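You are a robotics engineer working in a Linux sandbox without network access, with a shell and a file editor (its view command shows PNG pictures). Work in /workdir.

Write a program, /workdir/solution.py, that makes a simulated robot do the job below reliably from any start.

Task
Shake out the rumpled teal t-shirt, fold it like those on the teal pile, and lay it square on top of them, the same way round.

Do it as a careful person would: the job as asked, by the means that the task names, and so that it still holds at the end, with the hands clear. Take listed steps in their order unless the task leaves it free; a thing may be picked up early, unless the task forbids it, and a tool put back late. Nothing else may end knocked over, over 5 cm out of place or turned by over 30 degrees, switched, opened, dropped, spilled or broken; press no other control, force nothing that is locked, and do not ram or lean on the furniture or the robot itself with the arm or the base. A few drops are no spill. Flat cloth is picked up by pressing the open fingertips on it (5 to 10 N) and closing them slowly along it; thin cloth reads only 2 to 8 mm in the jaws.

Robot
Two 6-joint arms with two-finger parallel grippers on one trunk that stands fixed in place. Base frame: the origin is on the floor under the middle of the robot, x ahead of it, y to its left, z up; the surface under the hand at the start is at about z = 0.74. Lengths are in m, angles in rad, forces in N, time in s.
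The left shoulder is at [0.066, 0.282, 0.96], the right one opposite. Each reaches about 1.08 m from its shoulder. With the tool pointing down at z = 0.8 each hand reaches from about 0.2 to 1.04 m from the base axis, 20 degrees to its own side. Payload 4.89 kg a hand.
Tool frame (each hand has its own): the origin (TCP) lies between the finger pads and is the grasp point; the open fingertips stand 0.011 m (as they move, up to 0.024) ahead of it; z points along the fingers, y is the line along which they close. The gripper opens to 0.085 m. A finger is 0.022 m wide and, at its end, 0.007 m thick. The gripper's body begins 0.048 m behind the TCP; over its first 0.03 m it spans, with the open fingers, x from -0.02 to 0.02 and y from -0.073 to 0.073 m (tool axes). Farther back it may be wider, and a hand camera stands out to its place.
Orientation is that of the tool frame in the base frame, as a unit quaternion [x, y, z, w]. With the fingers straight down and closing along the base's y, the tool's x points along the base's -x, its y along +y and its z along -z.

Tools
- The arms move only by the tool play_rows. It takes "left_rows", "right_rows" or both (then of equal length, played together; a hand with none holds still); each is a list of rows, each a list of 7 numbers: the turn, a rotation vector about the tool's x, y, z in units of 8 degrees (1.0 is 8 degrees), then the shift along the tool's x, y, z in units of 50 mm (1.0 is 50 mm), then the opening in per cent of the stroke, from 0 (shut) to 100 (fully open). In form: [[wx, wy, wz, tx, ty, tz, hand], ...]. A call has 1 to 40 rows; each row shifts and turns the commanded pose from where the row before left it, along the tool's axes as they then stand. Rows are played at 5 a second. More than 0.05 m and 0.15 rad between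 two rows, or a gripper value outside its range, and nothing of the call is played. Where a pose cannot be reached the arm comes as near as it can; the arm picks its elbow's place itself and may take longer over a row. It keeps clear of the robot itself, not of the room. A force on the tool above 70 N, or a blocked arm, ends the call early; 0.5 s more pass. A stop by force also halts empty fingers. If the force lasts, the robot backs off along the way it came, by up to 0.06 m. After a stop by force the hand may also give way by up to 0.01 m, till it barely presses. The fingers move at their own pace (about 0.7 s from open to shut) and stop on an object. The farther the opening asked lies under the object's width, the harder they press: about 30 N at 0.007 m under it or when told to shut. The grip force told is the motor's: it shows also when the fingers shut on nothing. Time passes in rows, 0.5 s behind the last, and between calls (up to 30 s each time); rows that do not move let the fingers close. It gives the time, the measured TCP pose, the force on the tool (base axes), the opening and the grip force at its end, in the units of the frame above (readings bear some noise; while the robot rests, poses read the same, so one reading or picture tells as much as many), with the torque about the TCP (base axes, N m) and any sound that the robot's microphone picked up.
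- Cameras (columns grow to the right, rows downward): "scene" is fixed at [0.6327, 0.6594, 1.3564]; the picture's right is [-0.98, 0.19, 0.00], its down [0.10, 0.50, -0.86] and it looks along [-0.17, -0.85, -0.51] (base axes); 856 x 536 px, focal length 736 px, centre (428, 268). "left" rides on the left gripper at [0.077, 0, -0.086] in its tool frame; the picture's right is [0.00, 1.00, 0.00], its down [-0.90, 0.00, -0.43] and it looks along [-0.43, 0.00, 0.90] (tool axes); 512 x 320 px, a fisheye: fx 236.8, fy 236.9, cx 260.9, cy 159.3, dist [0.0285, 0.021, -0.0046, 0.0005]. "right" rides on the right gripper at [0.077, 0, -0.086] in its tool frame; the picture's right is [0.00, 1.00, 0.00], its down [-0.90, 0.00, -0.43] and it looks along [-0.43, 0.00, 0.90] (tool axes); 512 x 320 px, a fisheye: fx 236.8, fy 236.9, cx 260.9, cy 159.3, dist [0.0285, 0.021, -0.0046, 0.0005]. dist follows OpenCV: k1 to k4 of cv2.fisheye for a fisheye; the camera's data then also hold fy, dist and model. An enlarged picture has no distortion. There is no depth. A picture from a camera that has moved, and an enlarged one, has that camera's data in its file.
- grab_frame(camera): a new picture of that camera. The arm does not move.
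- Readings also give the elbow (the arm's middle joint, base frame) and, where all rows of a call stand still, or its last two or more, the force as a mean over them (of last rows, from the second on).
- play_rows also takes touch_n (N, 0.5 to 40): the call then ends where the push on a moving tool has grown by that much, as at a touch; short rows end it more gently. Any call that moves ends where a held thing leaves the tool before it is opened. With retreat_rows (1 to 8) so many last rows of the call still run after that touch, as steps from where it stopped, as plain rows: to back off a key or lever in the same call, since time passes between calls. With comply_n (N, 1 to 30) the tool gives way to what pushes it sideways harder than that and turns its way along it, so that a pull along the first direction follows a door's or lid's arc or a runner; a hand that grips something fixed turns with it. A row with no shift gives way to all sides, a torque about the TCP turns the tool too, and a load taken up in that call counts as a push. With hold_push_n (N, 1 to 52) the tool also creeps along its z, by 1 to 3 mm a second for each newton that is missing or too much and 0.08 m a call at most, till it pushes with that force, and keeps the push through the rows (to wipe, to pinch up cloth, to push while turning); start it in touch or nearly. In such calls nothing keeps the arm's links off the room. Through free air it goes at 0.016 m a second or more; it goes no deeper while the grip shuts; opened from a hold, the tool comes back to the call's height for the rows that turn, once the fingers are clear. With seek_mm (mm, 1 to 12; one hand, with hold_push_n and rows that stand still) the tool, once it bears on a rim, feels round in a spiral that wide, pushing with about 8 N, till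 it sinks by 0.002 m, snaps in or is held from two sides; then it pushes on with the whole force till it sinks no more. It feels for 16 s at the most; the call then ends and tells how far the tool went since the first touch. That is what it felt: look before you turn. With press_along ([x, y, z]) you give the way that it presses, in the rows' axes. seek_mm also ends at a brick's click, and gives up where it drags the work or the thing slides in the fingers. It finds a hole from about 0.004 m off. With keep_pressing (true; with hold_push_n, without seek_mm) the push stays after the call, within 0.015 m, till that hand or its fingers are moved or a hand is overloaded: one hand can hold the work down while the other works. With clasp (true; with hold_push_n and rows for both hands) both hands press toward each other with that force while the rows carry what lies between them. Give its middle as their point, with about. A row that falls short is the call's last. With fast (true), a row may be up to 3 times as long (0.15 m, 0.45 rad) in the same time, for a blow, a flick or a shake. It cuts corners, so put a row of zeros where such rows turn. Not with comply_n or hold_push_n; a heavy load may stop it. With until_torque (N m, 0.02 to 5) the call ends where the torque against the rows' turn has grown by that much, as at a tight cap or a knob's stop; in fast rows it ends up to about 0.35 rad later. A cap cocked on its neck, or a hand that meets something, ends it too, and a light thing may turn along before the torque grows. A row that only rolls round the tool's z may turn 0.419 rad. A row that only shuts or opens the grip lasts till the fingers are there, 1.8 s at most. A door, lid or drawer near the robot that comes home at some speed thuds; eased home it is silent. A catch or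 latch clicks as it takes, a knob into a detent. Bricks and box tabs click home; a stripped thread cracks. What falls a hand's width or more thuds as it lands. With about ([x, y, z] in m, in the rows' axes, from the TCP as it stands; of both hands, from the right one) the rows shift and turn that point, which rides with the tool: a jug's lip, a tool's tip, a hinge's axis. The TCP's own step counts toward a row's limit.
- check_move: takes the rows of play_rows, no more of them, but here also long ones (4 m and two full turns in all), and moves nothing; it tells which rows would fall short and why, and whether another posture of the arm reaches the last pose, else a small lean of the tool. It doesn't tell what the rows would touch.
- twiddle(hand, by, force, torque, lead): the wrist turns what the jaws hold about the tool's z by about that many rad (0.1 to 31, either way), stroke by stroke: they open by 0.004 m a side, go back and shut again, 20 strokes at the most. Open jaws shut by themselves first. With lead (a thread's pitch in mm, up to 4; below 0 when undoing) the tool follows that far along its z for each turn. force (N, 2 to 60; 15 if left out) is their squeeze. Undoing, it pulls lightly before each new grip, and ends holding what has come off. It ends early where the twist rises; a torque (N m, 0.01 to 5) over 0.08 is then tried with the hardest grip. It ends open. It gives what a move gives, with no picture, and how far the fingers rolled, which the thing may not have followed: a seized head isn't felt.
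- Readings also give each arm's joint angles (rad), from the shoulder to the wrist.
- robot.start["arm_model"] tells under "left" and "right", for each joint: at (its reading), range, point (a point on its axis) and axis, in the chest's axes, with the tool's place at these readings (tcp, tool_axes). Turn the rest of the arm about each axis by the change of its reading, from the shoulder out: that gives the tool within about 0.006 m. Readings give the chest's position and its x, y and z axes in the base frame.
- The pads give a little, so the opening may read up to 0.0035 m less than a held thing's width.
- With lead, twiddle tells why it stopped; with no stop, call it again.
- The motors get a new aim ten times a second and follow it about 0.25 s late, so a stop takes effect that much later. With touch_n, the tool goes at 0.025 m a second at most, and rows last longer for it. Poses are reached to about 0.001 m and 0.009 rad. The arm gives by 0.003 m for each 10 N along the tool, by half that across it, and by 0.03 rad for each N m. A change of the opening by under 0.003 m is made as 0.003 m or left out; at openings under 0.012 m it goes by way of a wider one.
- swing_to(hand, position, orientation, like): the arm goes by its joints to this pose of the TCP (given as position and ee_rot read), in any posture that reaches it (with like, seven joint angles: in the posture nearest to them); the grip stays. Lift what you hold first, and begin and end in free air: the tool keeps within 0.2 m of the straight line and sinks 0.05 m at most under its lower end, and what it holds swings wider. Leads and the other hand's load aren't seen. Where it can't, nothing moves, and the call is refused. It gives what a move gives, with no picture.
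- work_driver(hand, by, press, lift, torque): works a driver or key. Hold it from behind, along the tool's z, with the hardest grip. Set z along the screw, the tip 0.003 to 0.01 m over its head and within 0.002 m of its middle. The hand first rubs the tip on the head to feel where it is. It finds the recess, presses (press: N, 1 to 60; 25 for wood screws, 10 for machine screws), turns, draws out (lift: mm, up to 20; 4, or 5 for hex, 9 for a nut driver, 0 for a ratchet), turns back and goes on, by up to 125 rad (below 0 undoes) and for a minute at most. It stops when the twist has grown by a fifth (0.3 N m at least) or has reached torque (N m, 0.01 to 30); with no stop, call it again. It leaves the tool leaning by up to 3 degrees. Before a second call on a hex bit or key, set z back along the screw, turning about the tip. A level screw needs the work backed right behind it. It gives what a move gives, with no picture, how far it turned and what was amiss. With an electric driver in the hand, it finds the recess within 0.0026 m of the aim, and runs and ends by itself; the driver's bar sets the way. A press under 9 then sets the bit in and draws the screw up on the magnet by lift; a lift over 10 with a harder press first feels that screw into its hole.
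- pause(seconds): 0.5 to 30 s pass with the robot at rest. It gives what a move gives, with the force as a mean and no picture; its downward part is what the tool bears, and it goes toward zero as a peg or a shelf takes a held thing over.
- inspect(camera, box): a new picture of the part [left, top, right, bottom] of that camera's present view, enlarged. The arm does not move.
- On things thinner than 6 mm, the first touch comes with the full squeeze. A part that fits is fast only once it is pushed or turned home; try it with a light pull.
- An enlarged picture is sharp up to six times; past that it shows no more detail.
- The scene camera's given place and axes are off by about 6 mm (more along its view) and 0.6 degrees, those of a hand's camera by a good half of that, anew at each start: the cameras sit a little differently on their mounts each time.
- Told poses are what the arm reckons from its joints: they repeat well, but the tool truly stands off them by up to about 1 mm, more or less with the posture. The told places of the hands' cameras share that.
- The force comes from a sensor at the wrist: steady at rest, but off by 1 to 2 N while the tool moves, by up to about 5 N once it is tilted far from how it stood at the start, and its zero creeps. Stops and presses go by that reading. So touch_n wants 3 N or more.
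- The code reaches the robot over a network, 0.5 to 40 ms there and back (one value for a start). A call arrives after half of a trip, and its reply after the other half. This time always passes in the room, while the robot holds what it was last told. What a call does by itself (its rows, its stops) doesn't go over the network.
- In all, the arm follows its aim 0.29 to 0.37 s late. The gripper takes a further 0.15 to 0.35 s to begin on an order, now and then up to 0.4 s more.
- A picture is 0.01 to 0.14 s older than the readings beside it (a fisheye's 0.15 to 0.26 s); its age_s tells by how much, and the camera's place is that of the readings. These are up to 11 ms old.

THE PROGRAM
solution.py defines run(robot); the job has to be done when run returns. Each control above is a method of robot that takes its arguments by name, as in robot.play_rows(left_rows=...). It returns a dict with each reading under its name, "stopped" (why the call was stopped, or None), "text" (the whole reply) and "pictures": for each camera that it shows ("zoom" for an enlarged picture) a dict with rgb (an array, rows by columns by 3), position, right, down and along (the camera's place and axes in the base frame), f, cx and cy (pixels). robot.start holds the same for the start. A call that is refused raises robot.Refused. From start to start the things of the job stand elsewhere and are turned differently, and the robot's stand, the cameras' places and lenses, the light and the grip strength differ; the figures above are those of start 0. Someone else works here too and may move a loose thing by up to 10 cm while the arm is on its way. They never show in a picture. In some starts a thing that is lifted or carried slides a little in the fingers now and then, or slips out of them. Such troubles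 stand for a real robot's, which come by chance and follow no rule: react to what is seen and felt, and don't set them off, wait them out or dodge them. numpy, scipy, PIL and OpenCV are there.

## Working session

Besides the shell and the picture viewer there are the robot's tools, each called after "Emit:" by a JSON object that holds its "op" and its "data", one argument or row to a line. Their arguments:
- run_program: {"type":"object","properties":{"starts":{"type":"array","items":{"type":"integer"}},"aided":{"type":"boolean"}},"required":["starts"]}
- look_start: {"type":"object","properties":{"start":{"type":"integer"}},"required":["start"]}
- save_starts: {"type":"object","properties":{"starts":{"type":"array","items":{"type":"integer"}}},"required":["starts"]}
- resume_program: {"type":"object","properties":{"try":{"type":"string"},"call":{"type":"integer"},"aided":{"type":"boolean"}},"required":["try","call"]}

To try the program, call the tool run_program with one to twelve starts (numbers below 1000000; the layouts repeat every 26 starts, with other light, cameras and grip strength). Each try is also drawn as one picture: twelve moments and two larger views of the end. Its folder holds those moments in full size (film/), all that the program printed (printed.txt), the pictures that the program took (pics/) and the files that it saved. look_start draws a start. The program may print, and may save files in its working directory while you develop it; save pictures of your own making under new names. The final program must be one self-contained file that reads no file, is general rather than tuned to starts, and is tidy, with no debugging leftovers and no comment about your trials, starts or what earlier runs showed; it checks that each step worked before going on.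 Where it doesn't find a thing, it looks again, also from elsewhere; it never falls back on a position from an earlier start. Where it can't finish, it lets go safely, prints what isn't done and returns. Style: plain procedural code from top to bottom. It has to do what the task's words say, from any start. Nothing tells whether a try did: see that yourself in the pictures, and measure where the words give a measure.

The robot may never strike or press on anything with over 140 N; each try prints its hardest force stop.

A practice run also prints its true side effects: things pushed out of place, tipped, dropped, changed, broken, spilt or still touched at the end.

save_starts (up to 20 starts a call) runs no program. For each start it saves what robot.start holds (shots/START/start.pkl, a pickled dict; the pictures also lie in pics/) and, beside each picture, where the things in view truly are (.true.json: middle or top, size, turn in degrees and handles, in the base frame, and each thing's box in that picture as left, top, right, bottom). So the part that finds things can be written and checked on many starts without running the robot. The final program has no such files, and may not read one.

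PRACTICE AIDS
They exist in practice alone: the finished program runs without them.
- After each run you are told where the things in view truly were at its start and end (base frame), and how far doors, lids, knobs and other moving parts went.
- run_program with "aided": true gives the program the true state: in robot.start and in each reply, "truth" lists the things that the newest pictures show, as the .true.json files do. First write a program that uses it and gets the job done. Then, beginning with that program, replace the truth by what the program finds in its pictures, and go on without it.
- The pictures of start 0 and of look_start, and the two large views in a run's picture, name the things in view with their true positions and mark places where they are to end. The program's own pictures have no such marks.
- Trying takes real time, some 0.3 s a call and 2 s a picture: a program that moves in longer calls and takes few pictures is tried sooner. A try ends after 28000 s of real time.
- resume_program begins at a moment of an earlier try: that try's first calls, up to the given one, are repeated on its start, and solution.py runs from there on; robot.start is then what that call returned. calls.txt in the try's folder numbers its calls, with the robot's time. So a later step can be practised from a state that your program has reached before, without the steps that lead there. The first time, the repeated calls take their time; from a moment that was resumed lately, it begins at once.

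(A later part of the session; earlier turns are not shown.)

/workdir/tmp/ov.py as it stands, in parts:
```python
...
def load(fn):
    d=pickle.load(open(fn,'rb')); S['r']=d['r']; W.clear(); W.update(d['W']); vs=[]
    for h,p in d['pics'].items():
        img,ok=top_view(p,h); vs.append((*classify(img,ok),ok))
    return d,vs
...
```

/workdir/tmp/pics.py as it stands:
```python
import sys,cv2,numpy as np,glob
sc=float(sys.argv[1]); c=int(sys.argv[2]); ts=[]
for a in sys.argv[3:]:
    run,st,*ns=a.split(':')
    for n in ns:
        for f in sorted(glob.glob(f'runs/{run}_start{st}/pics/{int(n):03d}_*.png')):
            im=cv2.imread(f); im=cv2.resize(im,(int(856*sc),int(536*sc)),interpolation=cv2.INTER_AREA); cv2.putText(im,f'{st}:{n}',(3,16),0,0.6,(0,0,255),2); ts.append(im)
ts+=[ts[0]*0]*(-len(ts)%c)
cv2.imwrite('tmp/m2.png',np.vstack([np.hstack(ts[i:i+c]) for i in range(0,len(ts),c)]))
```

View /workdir/tmp/m1.png

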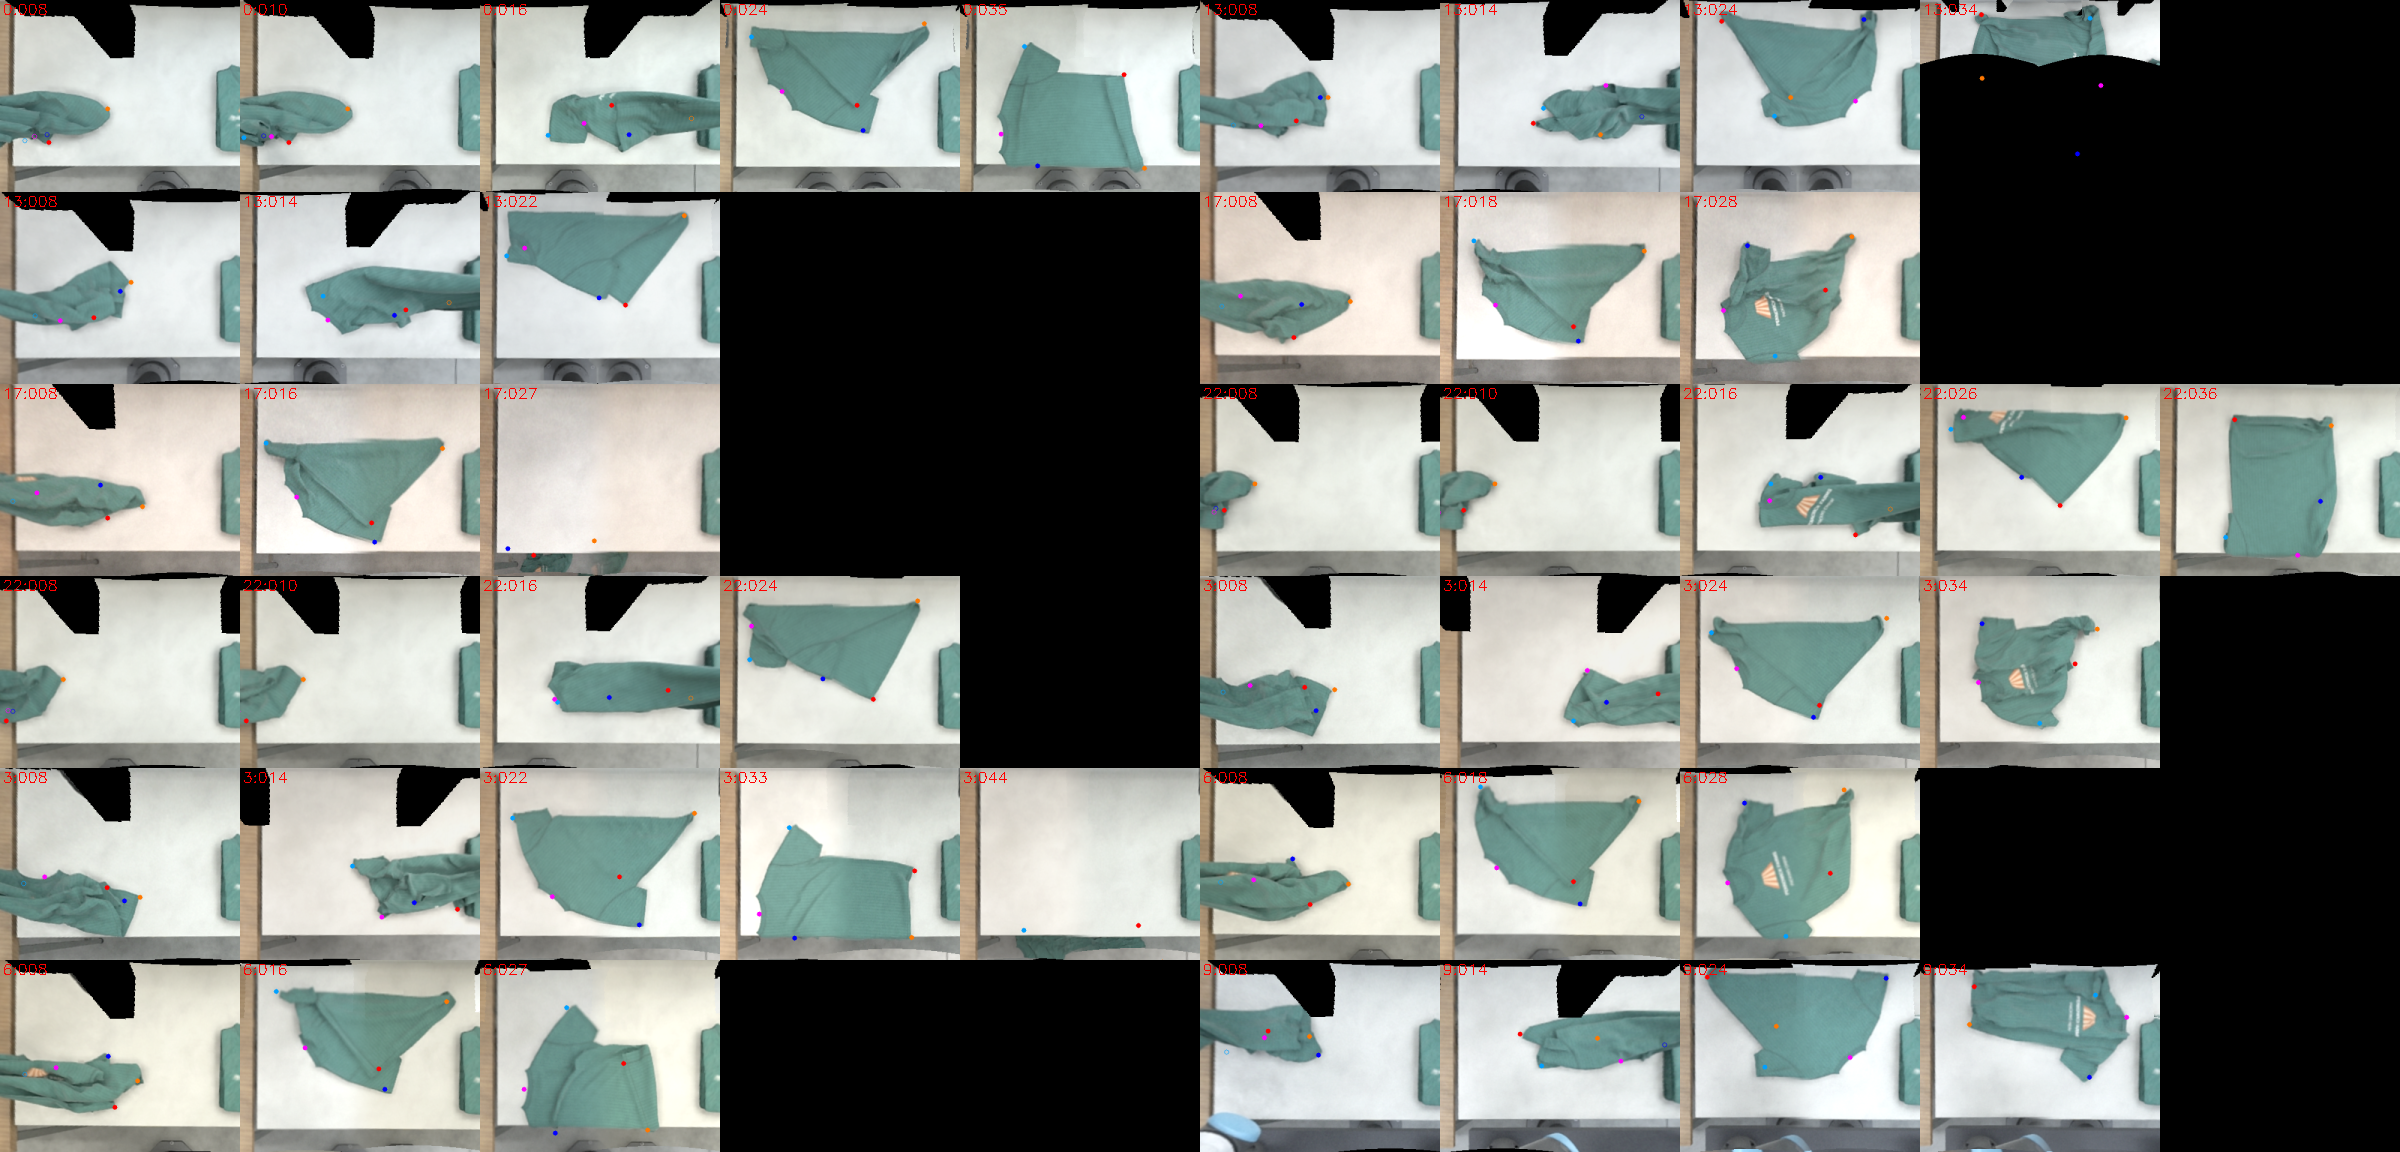

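```bash
cd /workdir; grep -h "STOP" runs/*/log.txt | sed 's/|.*//' | cut -c1-170 | sed 's/^ *[0-9]* //' | sort | uniq | head -40; grep -h "      >" runs/*/log.txt | cut -c1-260 | sed 's/[0-9.]\+/N/g' | sort | uniq -c | sort -rn | head -20; grep -h "^{'pile" runs/00[789]*/log.txt | cut -c1-250
```

```text
free[14] t=18.8 R97 STOP stopped in row 6 (left hand): the force on the tool passed its limit at 73 N (the readings 
free[14] t=48.5 R344 STOP stopped in row 14 (right hand): the held thing left the tool; the commanded pose is now th 
lift[21] t=161.9 R276 STOP stopped in row 19 (left hand): the held thing left the tool; the commanded pose is now the 
look[5] t=64.3 R660 STOP stopped in row 2 (right hand): the force on the tool passed its limit at 116 N (the readin 
open[6] t=42.7 R518 STOP stopped in row 6 (right hand): the force on the tool passed its limit at 70 N (the reading 
push[16] t=6.8 R10 STOP stopped in row 16 (right hand): the force on the tool changed by as much as was asked; the 
tighten[10] t=114.7 R1568 STOP stopped in row 8 (left hand): the force on the tool changed by as much as was asked; the c 
tighten[11] t=59.8 R1137 STOP stopped in row 10 (left hand): the force on the tool changed by as much as was asked; the  
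tighten[11] t=62.6 R1105 STOP stopped in row 9 (left hand): the force on the tool changed by as much as was asked; the c 
tighten[11] t=67.8 R1072 STOP stopped in row 10 (left hand): the force on the tool changed by as much as was asked; the  
tighten[12] t=166.0 R2123 STOP stopped in row 12 (left hand): the force on the tool changed by as much as was asked; the  
tighten[12] t=88.9 R1350 STOP stopped in row 9 (right hand): the force on the tool changed by as much as was asked; the  
tighten[13] t=139.7 R1873 STOP stopped in row 13 (left hand): the force on the tool changed by as much as was asked; the  
tighten[14] t=51.3 R802 STOP stopped in row 14 (left hand): the force on the tool changed by as much as was asked; the  
tighten[16] t=114.0 R1611 STOP stopped in row 16 (left hand): the force on the tool changed by as much as was asked; the  
tighten[18] t=47.5 R792 STOP stopped in row 13 (right hand): the force on the tool changed by as much as was asked; the 
tighten[24] t=85.6 R1382 STOP stopped in row 12 (left hand): the force on the tool changed by as much as was asked; the  
tighten[9] t=85.0 R1222 STOP stopped in row 9 (right hand): the force on the tool changed by as much as was asked; the  
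turn[18] t=17.1 R80 STOP stopped in row 3 (right hand): the held thing left the tool; the commanded pose is now the 
turn[18] t=44.9 R306 STOP stopped in row 3 (right hand): the force on the tool passed its limit at 73 N (the reading 
     25       > stops so far: N, the hardest at N N
     10       > right hand out of reach, approached as far as the arm can: row N (row N: joint N at its end (N is at the shoulder); short by N m and N rad)
      3       > right hand out of reach, approached as far as the arm can: row N (row N: the arm would meet the other arm; short by N m and N rad)
      3       > left hand out of reach, approached as far as the arm can: row N (row N: the arm would meet the other arm; short by N m and N rad)
      1       > left hand out of reach, approached as far as the arm can: row N (row N: joint N at its end (N is at the shoulder); short by N m and N rad)
{'pile': (array([ 0.35, -0.74]), array([ 0.705, -0.445])), 'near': np.float64(0.28750000000000003), 'left': np.float64(0.4099999999999999), 'right': np.float64(-0.44500000000000006), 'mid': np.float64(-0.01750000000000007), 'far': np.float64(0.9875)}
{'pile': (array([ 0.615, -0.705]), array([ 0.95 , -0.395])), 'near': np.float64(0.5325), 'left': np.float64(0.4524999999999999), 'right': np.float64(-0.39500000000000013), 'mid': np.float64(0.028749999999999887), 'far': np.float64(1.2325)}
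{'pile': (array([ 0.515, -0.885]), array([ 0.8725, -0.605 ])), 'near': np.float64(0.445), 'left': np.float64(0.2549999999999999), 'right': np.float64(-0.6050000000000001), 'mid': np.float64(-0.1750000000000001), 'far': np.float64(1.145)}
{'pile': (array([ 0.565 , -0.5475]), array([ 0.915, -0.235])), 'near': np.float64(0.49), 'left': np.float64(0.615), 'right': np.float64(-0.2350000000000001), 'mid': np.float64(0.18999999999999995), 'far': np.float64(1.19)}
{'pile': (array([ 0.5025, -0.6325]), array([ 0.86  , -0.3125])), 'near': np.float64(0.435), 'left': np.float64(0.55), 'right': np.float64(-0.3125000000000001), 'mid': np.float64(0.11874999999999997), 'far': np.float64(1.135)}
{'pile': (array([ 0.2475, -0.5375]), array([ 0.605 , -0.2525])), 'near': np.float64(0.1575), 'left': np.float64(0.5974999999999999), 'right': np.float64(-0.25250000000000006), 'mid': np.float64(0.17249999999999993), 'far': np.float64(0.85749999999999
{'pile': (array([ 0.4525, -0.6425]), array([ 0.8025, -0.3475])), 'near': np.float64(0.385), 'left': np.float64(0.4849999999999999), 'right': np.float64(-0.34750000000000003), 'mid': np.float64(0.06874999999999992), 'far': np.float64(1.085)}
{'pile': (array([ 0.35, -0.74]), array([ 0.705, -0.445])), 'near': np.float64(0.28750000000000003), 'left': np.float64(0.4099999999999999), 'right': np.float64(-0.44500000000000006), 'mid': np.float64(-0.01750000000000007), 'far': np.float64(0.9875)}
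{'pile': (array([ 0.6175, -0.705 ]), array([ 0.95 , -0.395])), 'near': np.float64(0.5475000000000001), 'left': np.float64(0.45499999999999985), 'right': np.float64(-0.39500000000000013), 'mid': np.float64(0.02999999999999986), 'far': np.float64(1.247
{'pile': (array([ 0.515, -0.885]), array([ 0.8725, -0.605 ])), 'near': np.float64(0.445), 'left': np.float64(0.25749999999999984), 'right': np.float64(-0.6050000000000001), 'mid': np.float64(-0.17375000000000013), 'far': np.float64(1.145)}
{'pile': (array([ 0.565 , -0.5475]), array([ 0.915, -0.235])), 'near': np.float64(0.49500000000000005), 'left': np.float64(0.6174999999999999), 'right': np.float64(-0.2350000000000001), 'mid': np.float64(0.19124999999999992), 'far': np.float64(1.195)
{'pile': (array([ 0.5025, -0.6325]), array([ 0.865 , -0.3125])), 'near': np.float64(0.435), 'left': np.float64(0.55), 'right': np.float64(-0.3125000000000001), 'mid': np.float64(0.11874999999999997), 'far': np.float64(1.135)}
{'pile': (array([ 0.4525, -0.645 ]), array([ 0.8025, -0.3475])), 'near': np.float64(0.385), 'left': np.float64(0.4849999999999999), 'right': np.float64(-0.34750000000000003), 'mid': np.float64(0.06874999999999992), 'far': np.float64(1.085)}
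{'pile': (array([ 0.3625, -0.7425]), array([ 0.715, -0.445])), 'near': np.float64(0.2975), 'left': np.float64(0.4075), 'right': np.float64(-0.44500000000000006), 'mid': np.float64(-0.018750000000000044), 'far': np.float64(0.9974999999999999)}
{'pile': (array([ 0.615, -0.705]), array([ 0.95 , -0.395])), 'near': np.float64(0.5449999999999999), 'left': np.float64(0.4524999999999999), 'right': np.float64(-0.39500000000000013), 'mid': np.float64(0.028749999999999887), 'far': np.float64(1.24499
{'pile': (array([ 0.515, -0.885]), array([ 0.8725, -0.6075])), 'near': np.float64(0.445), 'left': np.float64(0.25749999999999984), 'right': np.float64(-0.6075000000000002), 'mid': np.float64(-0.17500000000000016), 'far': np.float64(1.145)}
{'pile': (array([ 0.56, -0.55]), array([ 0.9125, -0.235 ])), 'near': np.float64(0.49000000000000005), 'left': np.float64(0.6125), 'right': np.float64(-0.2350000000000001), 'mid': np.float64(0.18874999999999997), 'far': np.float64(1.19)}
{'pile': (array([ 0.51  , -0.6275]), array([ 0.8675, -0.3075])), 'near': np.float64(0.44), 'left': np.float64(0.5525), 'right': np.float64(-0.3075000000000001), 'mid': np.float64(0.12249999999999994), 'far': np.float64(1.14)}
```

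```bash
cd /workdir; cat runs/016_start6/log.txt | cut -c1-260; cat runs/016_start6/printed.txt; head -5 runs/016_start6/calls.txt; cat shots/0/pics/000_scene.true.json
```

```text
  0 start t=0.0 R0 | l [0.596, 0.434, 1.023] F[0.0, 0.0, 0.0] w0.0852 g0.1 | r [0.592, -0.198, 1.108] F[0.0, 0.0, 0.0] w0.0852 g0.0
      T [[0.651, 0.045, 0.795], [0.732, 0.086, 0.741], [0.676, 0.047, 0.741], [0.623, 0.179, 0.741]] [0.647, 0.095, 0.744] 0.13
  1 beside[4] t=2.4 R3 | l [0.596, 0.434, 1.023] F[0.7, 0.7, 0.2] w0.0852 g0.0 | r [0.7, -0.614, 0.876] F[-0.5, 0.3, -0.6] w0.0852 g0.1
      T [[0.651, 0.045, 0.795], [0.732, 0.086, 0.741], [0.676, 0.047, 0.741], [0.623, 0.179, 0.741]] [0.647, 0.095, 0.744] 0.13
  2 push[14] t=6.0 R8 | l [0.596, 0.434, 1.023] F[0.6, -0.2, 0.3] w0.0852 g0.0 | r [0.698, -0.465, 0.755] F[-0.2, -1.5, 2.0] w0.0852 g0.5
      T [[0.651, 0.045, 0.795], [0.732, 0.086, 0.741], [0.676, 0.047, 0.741], [0.623, 0.179, 0.741]] [0.647, 0.095, 0.744] 0.13
  3 free[5] t=8.6 R15 | l [0.596, 0.434, 1.024] F[0.6, -0.1, 0.3] w0.0852 g0.0 | r [0.697, -0.497, 0.874] F[-0.1, 0.1, -0.4] w0.0852 g0.1
      T [[0.651, 0.045, 0.795], [0.732, 0.086, 0.741], [0.676, 0.047, 0.741], [0.623, 0.179, 0.741]] [0.647, 0.095, 0.744] 0.13
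  4 look[4] t=10.2 R19 | l [0.596, 0.435, 1.023] F[0.3, -0.1, 0.3] w0.0852 g0.0 | r [0.602, -0.308, 1.32] F[0.1, 0.7, -0.4] w0.0852 g0.1
      T [[0.651, 0.045, 0.795], [0.732, 0.086, 0.741], [0.676, 0.047, 0.741], [0.623, 0.179, 0.741]] [0.647, 0.095, 0.744] 0.13
  7 beside[5] t=12.3 R25 | l [0.722, -0.126, 0.875] F[1.1, 0.0, 0.1] w0.0852 g0.0 | r [0.672, -0.495, 0.875] F[0.1, 0.3, 0.0] w0.0852 g0.0
      T [[0.651, 0.045, 0.795], [0.732, 0.086, 0.741], [0.676, 0.047, 0.741], [0.623, 0.179, 0.741]] [0.647, 0.095, 0.744] 0.13
  8 down[7] t=14.4 R28 | l [0.724, -0.148, 0.755] F[0.8, -0.3, 0.2] w0.0852 g0.1 | r [0.674, -0.471, 0.754] F[0.3, 0.3, -0.4] w0.0852 g0.2
      T [[0.651, 0.045, 0.795], [0.732, 0.086, 0.741], [0.676, 0.047, 0.741], [0.623, 0.179, 0.741]] [0.647, 0.095, 0.744] 0.13
  9 clamp[1] t=15.7 R29 | l [0.723, -0.152, 0.755] F[1.1, 0.1, 0.7] w0.0852 g0.0 | r [0.673, -0.469, 0.756] F[-0.2, 0.2, -0.3] w0.0852 g0.1
      T [[0.651, 0.045, 0.795], [0.732, 0.086, 0.741], [0.676, 0.047, 0.741], [0.623, 0.179, 0.741]] [0.647, 0.095, 0.744] 0.13
 10 clamp[1] t=16.6 R31 | l [0.723, -0.152, 0.755] F[1.0, 0.0, 0.0] w0.0852 g0.2 | r [0.673, -0.467, 0.755] F[-0.3, 0.0, 0.1] w0.0852 g0.1
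      T [[0.651, 0.045, 0.795], [0.732, 0.086, 0.741], [0.676, 0.047, 0.741], [0.623, 0.179, 0.741]] [0.647, 0.095, 0.744] 0.13
 11 clamp[1] t=17.5 R32 | l [0.724, -0.154, 0.755] F[0.9, 0.6, 0.6] w0.0852 g0.1 | r [0.674, -0.467, 0.755] F[0.3, 0.2, -0.6] w0.0852 g0.1
      T [[0.651, 0.045, 0.795], [0.732, 0.086, 0.741], [0.676, 0.047, 0.741], [0.623, 0.179, 0.741]] [0.647, 0.095, 0.744] 0.13
 12 clamp[1] t=18.4 R33 | l [0.723, -0.155, 0.755] F[0.3, 0.8, 0.2] w0.0852 g0.0 | r [0.673, -0.465, 0.755] F[-0.5, -0.8, -0.2] w0.0852 g0.0
      T [[0.651, 0.045, 0.795], [0.732, 0.086, 0.741], [0.676, 0.047, 0.741], [0.623, 0.179, 0.741]] [0.647, 0.095, 0.744] 0.13
 13 clamp[1] t=19.3 R36 | l [0.724, -0.156, 0.755] F[1.5, 3.4, 0.0] w0.0852 g0.1 | r [0.672, -0.464, 0.754] F[-1.0, -3.7, -0.4] w0.0852 g0.1
      T [[0.651, 0.045, 0.795], [0.732, 0.086, 0.741], [0.676, 0.047, 0.741], [0.623, 0.179, 0.741]] [0.647, 0.095, 0.744] 0.13
 14 clamp[1] t=20.2 R37 | l [0.724, -0.156, 0.754] F[2.6, 7.1, 0.8] w0.0852 g0.3 | r [0.672, -0.464, 0.755] F[-2.0, -8.0, -0.5] w0.0852 g0.1
      T [[0.651, 0.045, 0.795], [0.732, 0.086, 0.741], [0.676, 0.047, 0.741], [0.623, 0.179, 0.741]] [0.647, 0.095, 0.744] 0.13
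clear -0.0034999999999999996
 15 turn[6] t=22.1 R45 | l [0.62, -0.158, 0.754] F[-2.0, 12.2, 0.3] w0.0852 g0.4 | r [0.732, -0.448, 0.756] F[3.0, -11.3, -1.5] w0.0852 g0.0
      T [[0.651, 0.045, 0.795], [0.732, 0.086, 0.741], [0.676, 0.047, 0.741], [0.623, 0.179, 0.741]] [0.647, 0.095, 0.744] 0.13
 16 turn[6] t=24.0 R52 | l [0.53, -0.199, 0.754] F[-9.6, 8.6, -0.6] w0.0852 g0.0 | r [0.773, -0.393, 0.756] F[9.6, -8.6, -1.6] w0.0855 g0.0
      T [[0.651, 0.045, 0.795], [0.732, 0.086, 0.741], [0.676, 0.047, 0.741], [0.623, 0.179, 0.741]] [0.647, 0.095, 0.744] 0.13
 17 turn[6] t=25.9 R55 | l [0.475, -0.267, 0.756] F[-14.5, 3.5, -0.9] w0.0852 g0.1 | r [0.782, -0.313, 0.756] F[15.6, -2.5, -1.4] w0.0855 g0.1
      T [[0.651, 0.045, 0.795], [0.732, 0.086, 0.741], [0.676, 0.047, 0.741], [0.623, 0.179, 0.741]] [0.647, 0.095, 0.744] 0.13
 18 free[5] t=27.6 R57 | l [0.45, -0.265, 0.862] F[0.0, -0.4, -0.1] w0.0852 g0.1 | r [0.811, -0.313, 0.873] F[0.1, 0.1, -0.7] w0.0852 g0.1
      T [[0.651, 0.045, 0.795], [0.732, 0.086, 0.741], [0.676, 0.047, 0.741], [0.623, 0.179, 0.741]] [0.647, 0.095, 0.744] 0.13
      > left hand out of reach, approached as far as the arm can: row 5 (row 5: the arm would meet the other arm; short by 0.015 m and 0.0 rad)
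 19 look[6] t=29.8 R60 | l [0.601, 0.351, 1.318] F[-0.3, -0.6, 0.5] w0.0852 g0.1 | r [0.602, -0.31, 1.321] F[0.3, 0.0, 0.2] w0.0852 g0.0
      T [[0.651, 0.045, 0.795], [0.732, 0.086, 0.741], [0.676, 0.047, 0.741], [0.623, 0.179, 0.741]] [0.647, 0.095, 0.744] 0.13
 23 beside[6] t=31.9 R67 | l [0.446, -0.264, 0.874] F[0.2, -0.4, 0.1] w0.0852 g0.1 | r [0.803, -0.315, 0.897] F[0.1, -0.8, -0.9] w0.0852 g0.1
      T [[0.651, 0.045, 0.795], [0.732, 0.086, 0.741], [0.676, 0.047, 0.741], [0.623, 0.179, 0.741]] [0.647, 0.095, 0.744] 0.13
      > right hand out of reach, approached as far as the arm can: row 6 (row 6: the arm would meet the other arm; short by 0.025 m and 0.0 rad)
 24 down[7] t=34.0 R70 | l [0.469, -0.267, 0.755] F[0.9, -0.4, -0.2] w0.0852 g0.0 | r [0.792, -0.315, 0.755] F[0.1, 0.3, -0.1] w0.0852 g0.0
      T [[0.651, 0.045, 0.795], [0.732, 0.086, 0.741], [0.676, 0.047, 0.741], [0.623, 0.179, 0.741]] [0.647, 0.095, 0.744] 0.13
 25 clamp[1] t=34.9 R71 | l [0.47, -0.264, 0.755] F[0.2, -0.2, -0.1] w0.0852 g0.1 | r [0.789, -0.315, 0.755] F[0.7, 0.3, -0.8] w0.0852 g0.1
      T [[0.651, 0.045, 0.795], [0.732, 0.086, 0.741], [0.676, 0.047, 0.741], [0.623, 0.179, 0.741]] [0.647, 0.095, 0.744] 0.13
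 26 clamp[1] t=35.8 R72 | l [0.472, -0.265, 0.755] F[0.2, 0.0, 0.3] w0.0852 g0.1 | r [0.788, -0.315, 0.755] F[0.0, 0.3, -0.4] w0.0852 g0.0
      T [[0.651, 0.045, 0.795], [0.732, 0.086, 0.741], [0.676, 0.047, 0.741], [0.623, 0.179, 0.741]] [0.647, 0.095, 0.744] 0.13
 27 clamp[1] t=36.7 R74 | l [0.474, -0.266, 0.755] F[0.3, 0.1, -0.2] w0.0852 g0.0 | r [0.786, -0.316, 0.756] F[0.7, 0.1, -0.5] w0.0852 g0.0
      T [[0.651, 0.045, 0.795], [0.732, 0.086, 0.741], [0.676, 0.047, 0.741], [0.623, 0.179, 0.741]] [0.647, 0.095, 0.744] 0.13
 28 clamp[1] t=37.6 R75 | l [0.475, -0.265, 0.755] F[0.1, -0.1, 0.2] w0.0852 g0.1 | r [0.785, -0.315, 0.754] F[0.7, -0.1, -0.6] w0.0852 g0.1
      T [[0.651, 0.045, 0.795], [0.732, 0.086, 0.741], [0.676, 0.047, 0.741], [0.623, 0.179, 0.741]] [0.647, 0.095, 0.744] 0.13
 29 clamp[1] t=38.5 R77 | l [0.476, -0.264, 0.755] F[-3.1, 0.0, 0.9] w0.0852 g0.3 | r [0.784, -0.315, 0.755] F[3.5, 0.1, -1.4] w0.0852 g0.0
      T [[0.651, 0.045, 0.795], [0.732, 0.086, 0.741], [0.676, 0.047, 0.741], [0.623, 0.179, 0.741]] [0.647, 0.095, 0.744] 0.13
 30 clamp[1] t=39.5 R78 | l [0.476, -0.265, 0.755] F[-8.7, 0.5, 1.2] w0.0852 g0.1 | r [0.784, -0.316, 0.756] F[9.0, -1.3, -1.6] w0.0852 g0.0
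      T [[0.651, 0.045, 0.795], [0.732, 0.086, 0.741], [0.676, 0.047, 0.741], [0.623, 0.179, 0.741]] [0.647, 0.095, 0.744] 0.13
clear -0.0034999999999999996
 31 turn[6] t=41.4 R81 | l [0.533, -0.199, 0.754] F[-13.9, 8.8, 3.4] w0.0852 g0.9 | r [0.773, -0.396, 0.755] F[12.5, -8.1, -1.1] w0.0852 g0.0
      T [[0.651, 0.045, 0.795], [0.732, 0.086, 0.741], [0.676, 0.047, 0.741], [0.623, 0.179, 0.741]] [0.647, 0.095, 0.744] 0.13
 32 turn[6] t=43.3 R85 | l [0.624, -0.157, 0.755] F[-8.1, 13.8, -0.4] w0.0852 g0.3 | r [0.73, -0.45, 0.755] F[8.4, -14.7, -1.7] w0.0855 g0.2
      T [[0.651, 0.045, 0.795], [0.732, 0.086, 0.741], [0.676, 0.047, 0.741], [0.623, 0.179, 0.741]] [0.647, 0.095, 0.744] 0.13
 33 turn[6] t=45.3 R92 | l [0.726, -0.157, 0.757] F[-0.6, 16.0, -0.8] w0.0852 g0.5 | r [0.671, -0.464, 0.755] F[0.6, -16.5, -0.4] w0.0852 g0.2
      T [[0.651, 0.045, 0.795], [0.732, 0.086, 0.741], [0.676, 0.047, 0.741], [0.623, 0.179, 0.741]] [0.647, 0.095, 0.744] 0.13
 34 free[5] t=47.0 R93 | l [0.721, -0.13, 0.876] F[0.2, -0.7, 0.4] w0.0852 g0.0 | r [0.673, -0.49, 0.874] F[0.0, 0.4, -0.5] w0.0852 g0.0
      T [[0.651, 0.045, 0.795], [0.732, 0.086, 0.741], [0.676, 0.047, 0.741], [0.623, 0.179, 0.741]] [0.647, 0.095, 0.744] 0.13
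 35 look[5] t=49.6 R97 | l [0.599, 0.349, 1.32] F[0.6, -0.2, 0.3] w0.0852 g0.0 | r [0.601, -0.312, 1.321] F[0.2, 0.4, -0.9] w0.0852 g0.1
      T [[0.651, 0.045, 0.795], [0.732, 0.086, 0.741], [0.676, 0.047, 0.741], [0.623, 0.179, 0.741]] [0.647, 0.095, 0.744] 0.13
 38 beside[4] t=51.3 R102 | l [0.599, 0.35, 1.321] F[0.0, 0.0, 0.8] w0.0852 g0.1 | r [0.697, -0.124, 0.876] F[0.6, 0.8, -0.5] w0.0852 g0.1
      T [[0.651, 0.045, 0.795], [0.732, 0.086, 0.741], [0.676, 0.047, 0.741], [0.623, 0.179, 0.741]] [0.647, 0.095, 0.744] 0.13
 39 push[14] t=55.7 R113 | l [0.6, 0.35, 1.32] F[0.1, -0.1, 0.2] w0.0852 g0.2 | r [0.7, -0.275, 0.753] F[0.2, -0.1, -0.7] w0.0852 g0.1
      T [[0.651, 0.045, 0.795], [0.732, 0.086, 0.741], [0.676, 0.047, 0.741], [0.623, 0.179, 0.741]] [0.647, 0.095, 0.744] 0.13
 40 free[5] t=57.4 R116 | l [0.6, 0.35, 1.32] F[0.1, -0.4, 0.3] w0.0852 g0.1 | r [0.698, -0.247, 0.875] F[0.3, -0.5, -0.2] w0.0852 g0.0
      T [[0.651, 0.045, 0.795], [0.732, 0.086, 0.741], [0.676, 0.047, 0.741], [0.623, 0.179, 0.741]] [0.647, 0.095, 0.744] 0.13
 41 look[4] t=59.0 R117 | l [0.6, 0.349, 1.321] F[0.6, -0.5, 0.0] w0.0852 g0.0 | r [0.602, -0.432, 1.319] F[0.0, 0.3, -0.5] w0.0852 g0.0
      T [[0.651, 0.045, 0.795], [0.732, 0.086, 0.741], [0.676, 0.047, 0.741], [0.623, 0.179, 0.741]] [0.647, 0.095, 0.744] 0.13
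1 2.4 s play_rows
2 6.0 s play_rows
3 8.6 s play_rows
4 10.2 s play_rows
5 10.2 s grab_frame
{"time_s": 0.0, "things": [{"name": "teal t-shirt", "centre": [0.628, -0.004, 0.785], "corners": [[0.534, -0.047, 0.83], [0.689, -0.095, 0.741], [0.779, 0.047, 0.742], [0.579, 0.134, 0.741]], "top_z": 0.873, "own_corners": [[0.626, -0.016, 0.795], [0.713, 0.008, 0.741], [0.65, -0.018, 0.741], [0.625, 0.122, 0.741]], "lies_open": 0.13, "neck": [0.632, 0.034, 0.744], "box": [194, 311, 423, 528]}]}
```

```bash
cd /workdir; grep -l "116 N" runs/*/log.txt; f=$(grep -l "116 N" runs/*/log.txt); grep -B6 -A3 "116 N" $f | cut -c1-330; grep -l "at 70 N" runs/*/log.txt;  grep -h -B4 "at 70 N" runs/*/log.txt | cut -c1-330; python3 - <<'E'
import pickle
d=pickle.load(open('/workdir/shots/0/start.pkl','rb'))
for k,v in d['arm_model']['right'].items(): print(k,v)
E
grep -h "joint . at its end" runs/*/log.txt | cut -c1-200
```

```text
runs/007_start13/log.txt
 30 lay[14] t=61.6 R642 | l [0.904, 0.236, 0.774] F[-1.4, -0.3, 2.4] w0.0029 g23.3 | r [0.905, -0.272, 0.774] F[-0.1, 0.9, 0.0] w0.004 g8.1
      T [[0.869, 0.241, 0.763], [0.661, 0.222, 0.741], [0.345, -0.175, 0.746], [0.901, -0.247, 0.753]] [0.63, -0.272, 0.753] 0.72
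      > stops so far: 1, the hardest at 70 N
 31 open[6] t=63.4 R654 | l [0.906, 0.237, 0.853] F[-0.1, -0.6, -0.1] w0.0847 g0.0 | r [0.901, -0.274, 0.837] F[-4.4, -1.0, -29.2] w0.0851 g0.0
      T [[0.926, 0.224, 0.755], [0.661, 0.222, 0.741], [0.345, -0.175, 0.746], [0.909, -0.227, 0.758]] [0.63, -0.273, 0.753] 0.73
      > stops so far: 1, the hardest at 70 N
 32 look[5] t=64.3 R660 STOP stopped in row 2 (right hand): the force on the tool passed its limit at 116 N (the readin | l [0.888, 0.24, 0.862] F[0.9, 1.4, 0.2] w0.0847 g0.2 | r [0.887, -0.27, 0.854] F[-3.2, 0.8, -0.3] w0.0851 g0.0
      T [[0.926, 0.224, 0.755], [0.661, 0.222, 0.741], [0.345, -0.175, 0.746], [0.909, -0.227, 0.758]] [0.63, -0.273, 0.753] 0.73
      > stops so far: 2, the hardest at 116 N
runs/007_start13/log.txt
 18 shake[10] t=37.7 R464 | l [0.36, 0.288, 1.27] F[1.0, 0.5, 1.7] w0.004 g22.9 | r [0.36, -0.325, 1.269] F[0.1, 1.3, -0.6] w0.0036 g22.6
      T [[0.367, 0.284, 1.246], [0.312, 0.019, 0.917], [0.386, -0.285, 1.243], [0.206, 0.089, 0.802]] [0.328, -0.242, 0.901] 0.24
 20 lay[12] t=40.8 R501 | l [0.901, 0.286, 0.778] F[0.0, -0.2, 0.6] w0.004 g22.2 | r [0.901, -0.324, 0.777] F[-0.6, 0.4, 0.8] w0.0036 g22.8
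      T [[0.896, 0.286, 0.754], [0.579, 0.021, 0.749], [0.905, -0.287, 0.754], [0.503, 0.088, 0.741]] [0.565, -0.249, 0.742] 0.57
 21 open[6] t=42.7 R518 STOP stopped in row 6 (right hand): the force on the tool passed its limit at 70 N (the reading | l [0.902, 0.286, 0.838] F[-0.9, 0.7, -0.2] w0.0847 g0.1 | r [0.9, -0.325, 0.835] F[6.1, 0.6, -8.8] w0.0851 g0.0
      T [[0.897, 0.307, 0.751], [0.579, 0.021, 0.749], [0.906, -0.285, 0.752], [0.503, 0.088, 0.741]] [0.564, -0.249, 0.742] 0.58
      > stops so far: 1, the hardest at 70 N
 22 look[5] t=45.2 R526 | l [0.49, 0.202, 1.319] F[-0.1, -0.8, -0.6] w0.0851 g0.1 | r [0.486, -0.238, 1.318] F[0.0, -0.2, -0.2] w0.0851 g0.0
      T [[0.897, 0.307, 0.751], [0.579, 0.021, 0.749], [0.906, -0.285, 0.752], [0.503, 0.088, 0.741]] [0.564, -0.249, 0.742] 0.58
      > stops so far: 1, the hardest at 70 N
pinch {'left': (array([0.927, 0.299]), array([-138.,    0.,  180.])), 'right': (array([0.474, 0.04 ]), array([ 103.,    0., -180.]))}
 25 above[5] t=47.9 R531 | l [0.925, 0.3, 0.832] F[0.4, -0.1, -0.1] w0.06 g0.0 | r [0.472, 0.039, 0.829] F[0.6, 0.1, -0.2] w0.0593 g0.3
      T [[0.897, 0.307, 0.751], [0.579, 0.021, 0.749], [0.906, -0.285, 0.752], [0.503, 0.088, 0.741]] [0.564, -0.249, 0.742] 0.58
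      > stops so far: 1, the hardest at 70 N
 26 pinch[10] t=51.5 R558 | l [0.927, 0.298, 0.769] F[-1.2, -1.3, 6.8] w0.0061 g4.2 | r [0.475, 0.04, 0.766] F[1.7, -0.1, 4.5] w0.004 g7.7
      T [[0.906, 0.323, 0.756], [0.587, 0.032, 0.75], [0.905, -0.286, 0.751], [0.494, 0.09, 0.741]] [0.562, -0.243, 0.742] 0.6
      > stops so far: 1, the hardest at 70 N
 27 raise[7] t=54.6 R586 | l [0.463, 0.239, 1.444] F[0.7, 0.8, 1.3] w0.0029 g22.9 | r [0.464, -0.274, 1.448] F[-0.3, 1.5, -0.3] w0.004 g7.8
      T [[0.438, 0.24, 1.416], [0.565, 0.263, 1.041], [0.485, -0.172, 0.819], [0.474, -0.247, 1.422]] [0.371, -0.271, 1.153] 0.13
      > stops so far: 1, the hardest at 70 N
 28 shake[10] t=58.1 R610 | l [0.358, 0.238, 1.451] F[1.6, 0.9, 1.6] w0.0029 g22.8 | r [0.359, -0.274, 1.45] F[-0.1, 1.1, -0.6] w0.004 g7.9
      T [[0.332, 0.238, 1.424], [0.404, 0.228, 1.035], [0.427, -0.188, 0.815], [0.367, -0.246, 1.425]] [0.285, -0.277, 1.15] 0.13
      > stops so far: 1, the hardest at 70 N
 30 lay[14] t=61.6 R642 | l [0.904, 0.236, 0.774] F[-1.4, -0.3, 2.4] w0.0029 g23.3 | r [0.905, -0.272, 0.774] F[-0.1, 0.9, 0.0] w0.004 g8.1
      T [[0.869, 0.241, 0.763], [0.661, 0.222, 0.741], [0.345, -0.175, 0.746], [0.901, -0.247, 0.753]] [0.63, -0.272, 0.753] 0.72
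      > stops so far: 1, the hardest at 70 N
 31 open[6] t=63.4 R654 | l [0.906, 0.237, 0.853] F[-0.1, -0.6, -0.1] w0.0847 g0.0 | r [0.901, -0.274, 0.837] F[-4.4, -1.0, -29.2] w0.0851 g0.0
      T [[0.926, 0.224, 0.755], [0.661, 0.222, 0.741], [0.345, -0.175, 0.746], [0.909, -0.227, 0.758]] [0.63, -0.273, 0.753] 0.73
      > stops so far: 1, the hardest at 70 N
at [0.29147, 0.13491, 0.0, 1.57673, 1.71287, 1.57027, 0.2913]
range [[-2.96706, 2.96706], [-1.65806, 1.95477], [0.0, 0.0], [0.03491, 2.86234], [-1.15192, 4.76475], [-2.96706, 2.96706], [-3.05433, 3.05433]]
point [[0.06, -0.42, 0.0], [0.0203, -0.2878, 0.0], [0.0203, -0.2878, 0.0], [0.1128, -0.3969, 0.4211], [0.4845, -0.2853, 0.3661], [0.448, -0.1637, 0.3661], [0.5439, -0.1348, 0.2662]]
axis [[0.0, 0.0, 1.0], [-0.2874, 0.9578, 0.0], [0.0, 0.0, 0.0], [-0.2874, 0.9578, 0.0], [0.2874, -0.9578, 0.0], [-0.9578, -0.2874, -0.0011], [0.0009, 0.0009, -1.0]]
slides [False, False, False, False, False, False, False]
tcp [0.544, -0.1347, 0.1242]
tool_axes [[-1.0, -0.0002, -0.0009], [-0.0002, 1.0, 0.0009], [0.0009, 0.0009, -1.0]]
      > right hand out of reach, approached as far as the arm can: row 3 (row 3: joint 3 at its end (1 is at the shoulder); short by 0.058 m and 0.0 rad)
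      > right hand out of reach, approached as far as the arm can: row 3 (row 3: joint 3 at its end (1 is at the shoulder); short by 0.079 m and 0.0 rad)
      > right hand out of reach, approached as far as the arm can: row 4 (row 4: joint 3 at its end (1 is at the shoulder); short by 0.028 m and 0.0 rad)
      > right hand out of reach, approached as far as the arm can: row 5 (row 5: joint 3 at its end (1 is at the shoulder); short by 0.019 m and 0.0 rad)
      > right hand out of reach, approached as far as the arm can: row 3 (row 3: joint 3 at its end (1 is at the shoulder); short by 0.046 m and 0.0 rad)
      > right hand out of reach, approached as far as the arm can: row 6 (row 6: joint 3 at its end (1 is at the shoulder); short by 0.027 m and 0.0 rad)
      > right hand out of reach, approached as far as the arm can: row 4 (row 4: joint 6 at its end (1 is at the shoulder); short by 0.037 m and 0.087 rad)
      > right hand out of reach, approached as far as the arm can: row 1 (row 1: joint 6 at its end (1 is at the shoulder); short by 0.011 m and 0.052 rad)
      > right hand out of reach, approached as far as the arm can: row 1 (row 1: joint 6 at its end (1 is at the shoulder); short by 0.01 m and 0.052 rad)
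      > right hand out of reach, approached as far as the arm can: row 1 (row 1: joint 6 at its end (1 is at the shoulder); short by 0.009 m and 0.052 rad)
      > left hand out of reach, approached as far as the arm can: row 6 (row 6: joint 3 at its end (1 is at the shoulder); short by 0.032 m and 0.0 rad)
```

```bash
cd /workdir; python3 tmp/pics.py 0.7 3 014:13:0 015:13:0 016:6:7:27 ; ls runs/015_start13/pics runs/014_start13/pics | tr '\n' ' '; cat runs/015_start13/log.txt | cut -c1-250 | grep -v "      T"
```

```text
runs/014_start13/pics: 081_left.json 081_left.png 082_right.json 082_right.png 088_scene.json 088_scene.png 091_left.json 091_left.png 092_right.json 092_right.png 093_scene.json 093_scene.png  runs/015_start13/pics: 093_left.json 093_left.png 094_right.json 094_right.png 099_scene.json 099_scene.png 102_left.json 102_left.png 103_right.json 103_right.png 104_scene.json 104_scene.png 109_scene.json 109_scene.png 111_scene.json 111_scene.png 114_left.json 114_left.png 115_right.json 115_right.png 116_scene.json 116_scene.png   0 start t=133.6 R0 | l [0.497, 0.201, 1.321] F[-0.1, -0.2, -0.7] w0.0847 g0.1 | r [0.499, -0.238, 1.318] F[0.1, -0.1, 0.4] w0.0851 g0.1
study {'f': [0.4712, 0.3319, 3.2498], 'far': -1, 'neck': 0.8876, 'all': 0.8913, 'print': 0.0, 1: {'shoulder': 0.91, 'sleeve': 0.93, 'seam': 0.92, 'hem': 0.92}, -1: {'shoulder': 0.76, 'sleeve': 0.94, 'seam': 0.78, 'hem': 0.92}}
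pinch {'left': (array([0.355, 0.3  ]), array([-174.,    0.,  180.])), 'right': (array([0.596, 0.313]), array([-174.,    0.,  180.]))}
  3 above[6] t=136.9 R7 | l [0.355, 0.292, 0.832] F[0.3, -0.2, 0.2] w0.0467 g0.1 | r [0.595, 0.303, 0.831] F[0.5, -0.2, -0.2] w0.0471 g0.1
  4 pinch[10] t=140.3 R46 | l [0.359, 0.274, 0.768] F[1.5, 3.0, 10.9] w0.0032 g23.0 | r [0.598, 0.287, 0.768] F[-0.6, 1.7, 7.5] w0.0025 g22.1
  5 over[21] t=145.4 R118 | l [0.427, -0.395, 0.781] F[0.7, 2.0, 1.3] w0.0029 g22.8 | r [0.672, -0.356, 0.785] F[-1.3, 0.6, 0.3] w0.0025 g23.1
  7 open[7] t=147.8 R149 | l [0.429, -0.425, 0.794] F[0.3, 0.2, -0.4] w0.026 g0.1 | r [0.677, -0.396, 0.829] F[-0.6, -0.3, 0.0] w0.0256 g0.1
      > left hand out of reach, approached as far as the arm can: row 6 (row 6: joint 3 at its end (1 is at the shoulder); short by 0.032 m and 0.0 rad)
  8 look[6] t=151.3 R158 | l [0.5, 0.201, 1.318] F[1.0, -0.2, -1.1] w0.0851 g0.1 | r [0.5, -0.241, 1.321] F[0.2, 0.0, -0.1] w0.0851 g0.1
pinch {'left': (array([ 0.696, -0.318]), array([ 96.,  20., 180.])), 'right': (array([ 0.391, -0.351]), array([ 96.,   0., 180.]))}
 12 above[6] t=153.6 R164 | l [0.684, -0.311, 0.831] F[1.9, 0.0, 0.1] w0.0452 g0.1 | r [0.399, -0.35, 0.832] F[-0.1, -0.4, 0.2] w0.0452 g0.0
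 13 pinch[10] t=157.3 R207 | l [0.672, -0.312, 0.772] F[4.2, 0.3, 9.4] w0.0021 g22.7 | r [0.417, -0.349, 0.77] F[-3.6, 0.1, 18.7] w0.0065 g14.6
 14 lift[21] t=161.9 R276 STOP stopped in row 19 (left hand): the held thing left the tool; the commanded pose is now the | l [0.542, 0.071, 1.037] F[-1.0, -1.0, -1.9] w0.0 g16.9 | r [0.474, -0.178, 1.034] F[0.5, -0.7, -1.1] w0.0044 g22.9
 16 lay[14] t=166.4 R344 | l [0.77, 0.132, 0.785] F[0.7, 0.0, -0.4] w0.0 g16.8 | r [0.769, -0.13, 0.784] F[0.4, -0.5, 1.3] w0.0044 g23.1
 18 open[7] t=169.0 R375 | l [0.77, 0.182, 0.865] F[0.3, 0.4, -1.2] w0.034 g0.0 | r [0.77, -0.181, 0.865] F[0.3, -0.1, -0.7] w0.0344 g0.0
 19 look[4] t=171.1 R386 | l [0.499, 0.202, 1.321] F[1.0, -0.6, -1.0] w0.0851 g0.1 | r [0.499, -0.238, 1.321] F[0.2, -0.2, 0.1] w0.0847 g0.1
```

```bash
cd /workdir; python3 - <<'E'
import cv2,numpy as np,glob
fs=['runs/009_start22/pics','runs/009_start17/pics','runs/009_start3/pics','runs/009_start13/pics']
ims=[]
for f in fs:
    l=sorted(glob.glob(f+'/*_left.png')); ims.append(cv2.resize(cv2.imread(l[-1]),None,fx=1.6,fy=1.6))
cv2.imwrite('tmp/m2.png',np.vstack([np.hstack(ims[:2]),np.hstack(ims[2:])]))
E
```

```text
(no output)
```

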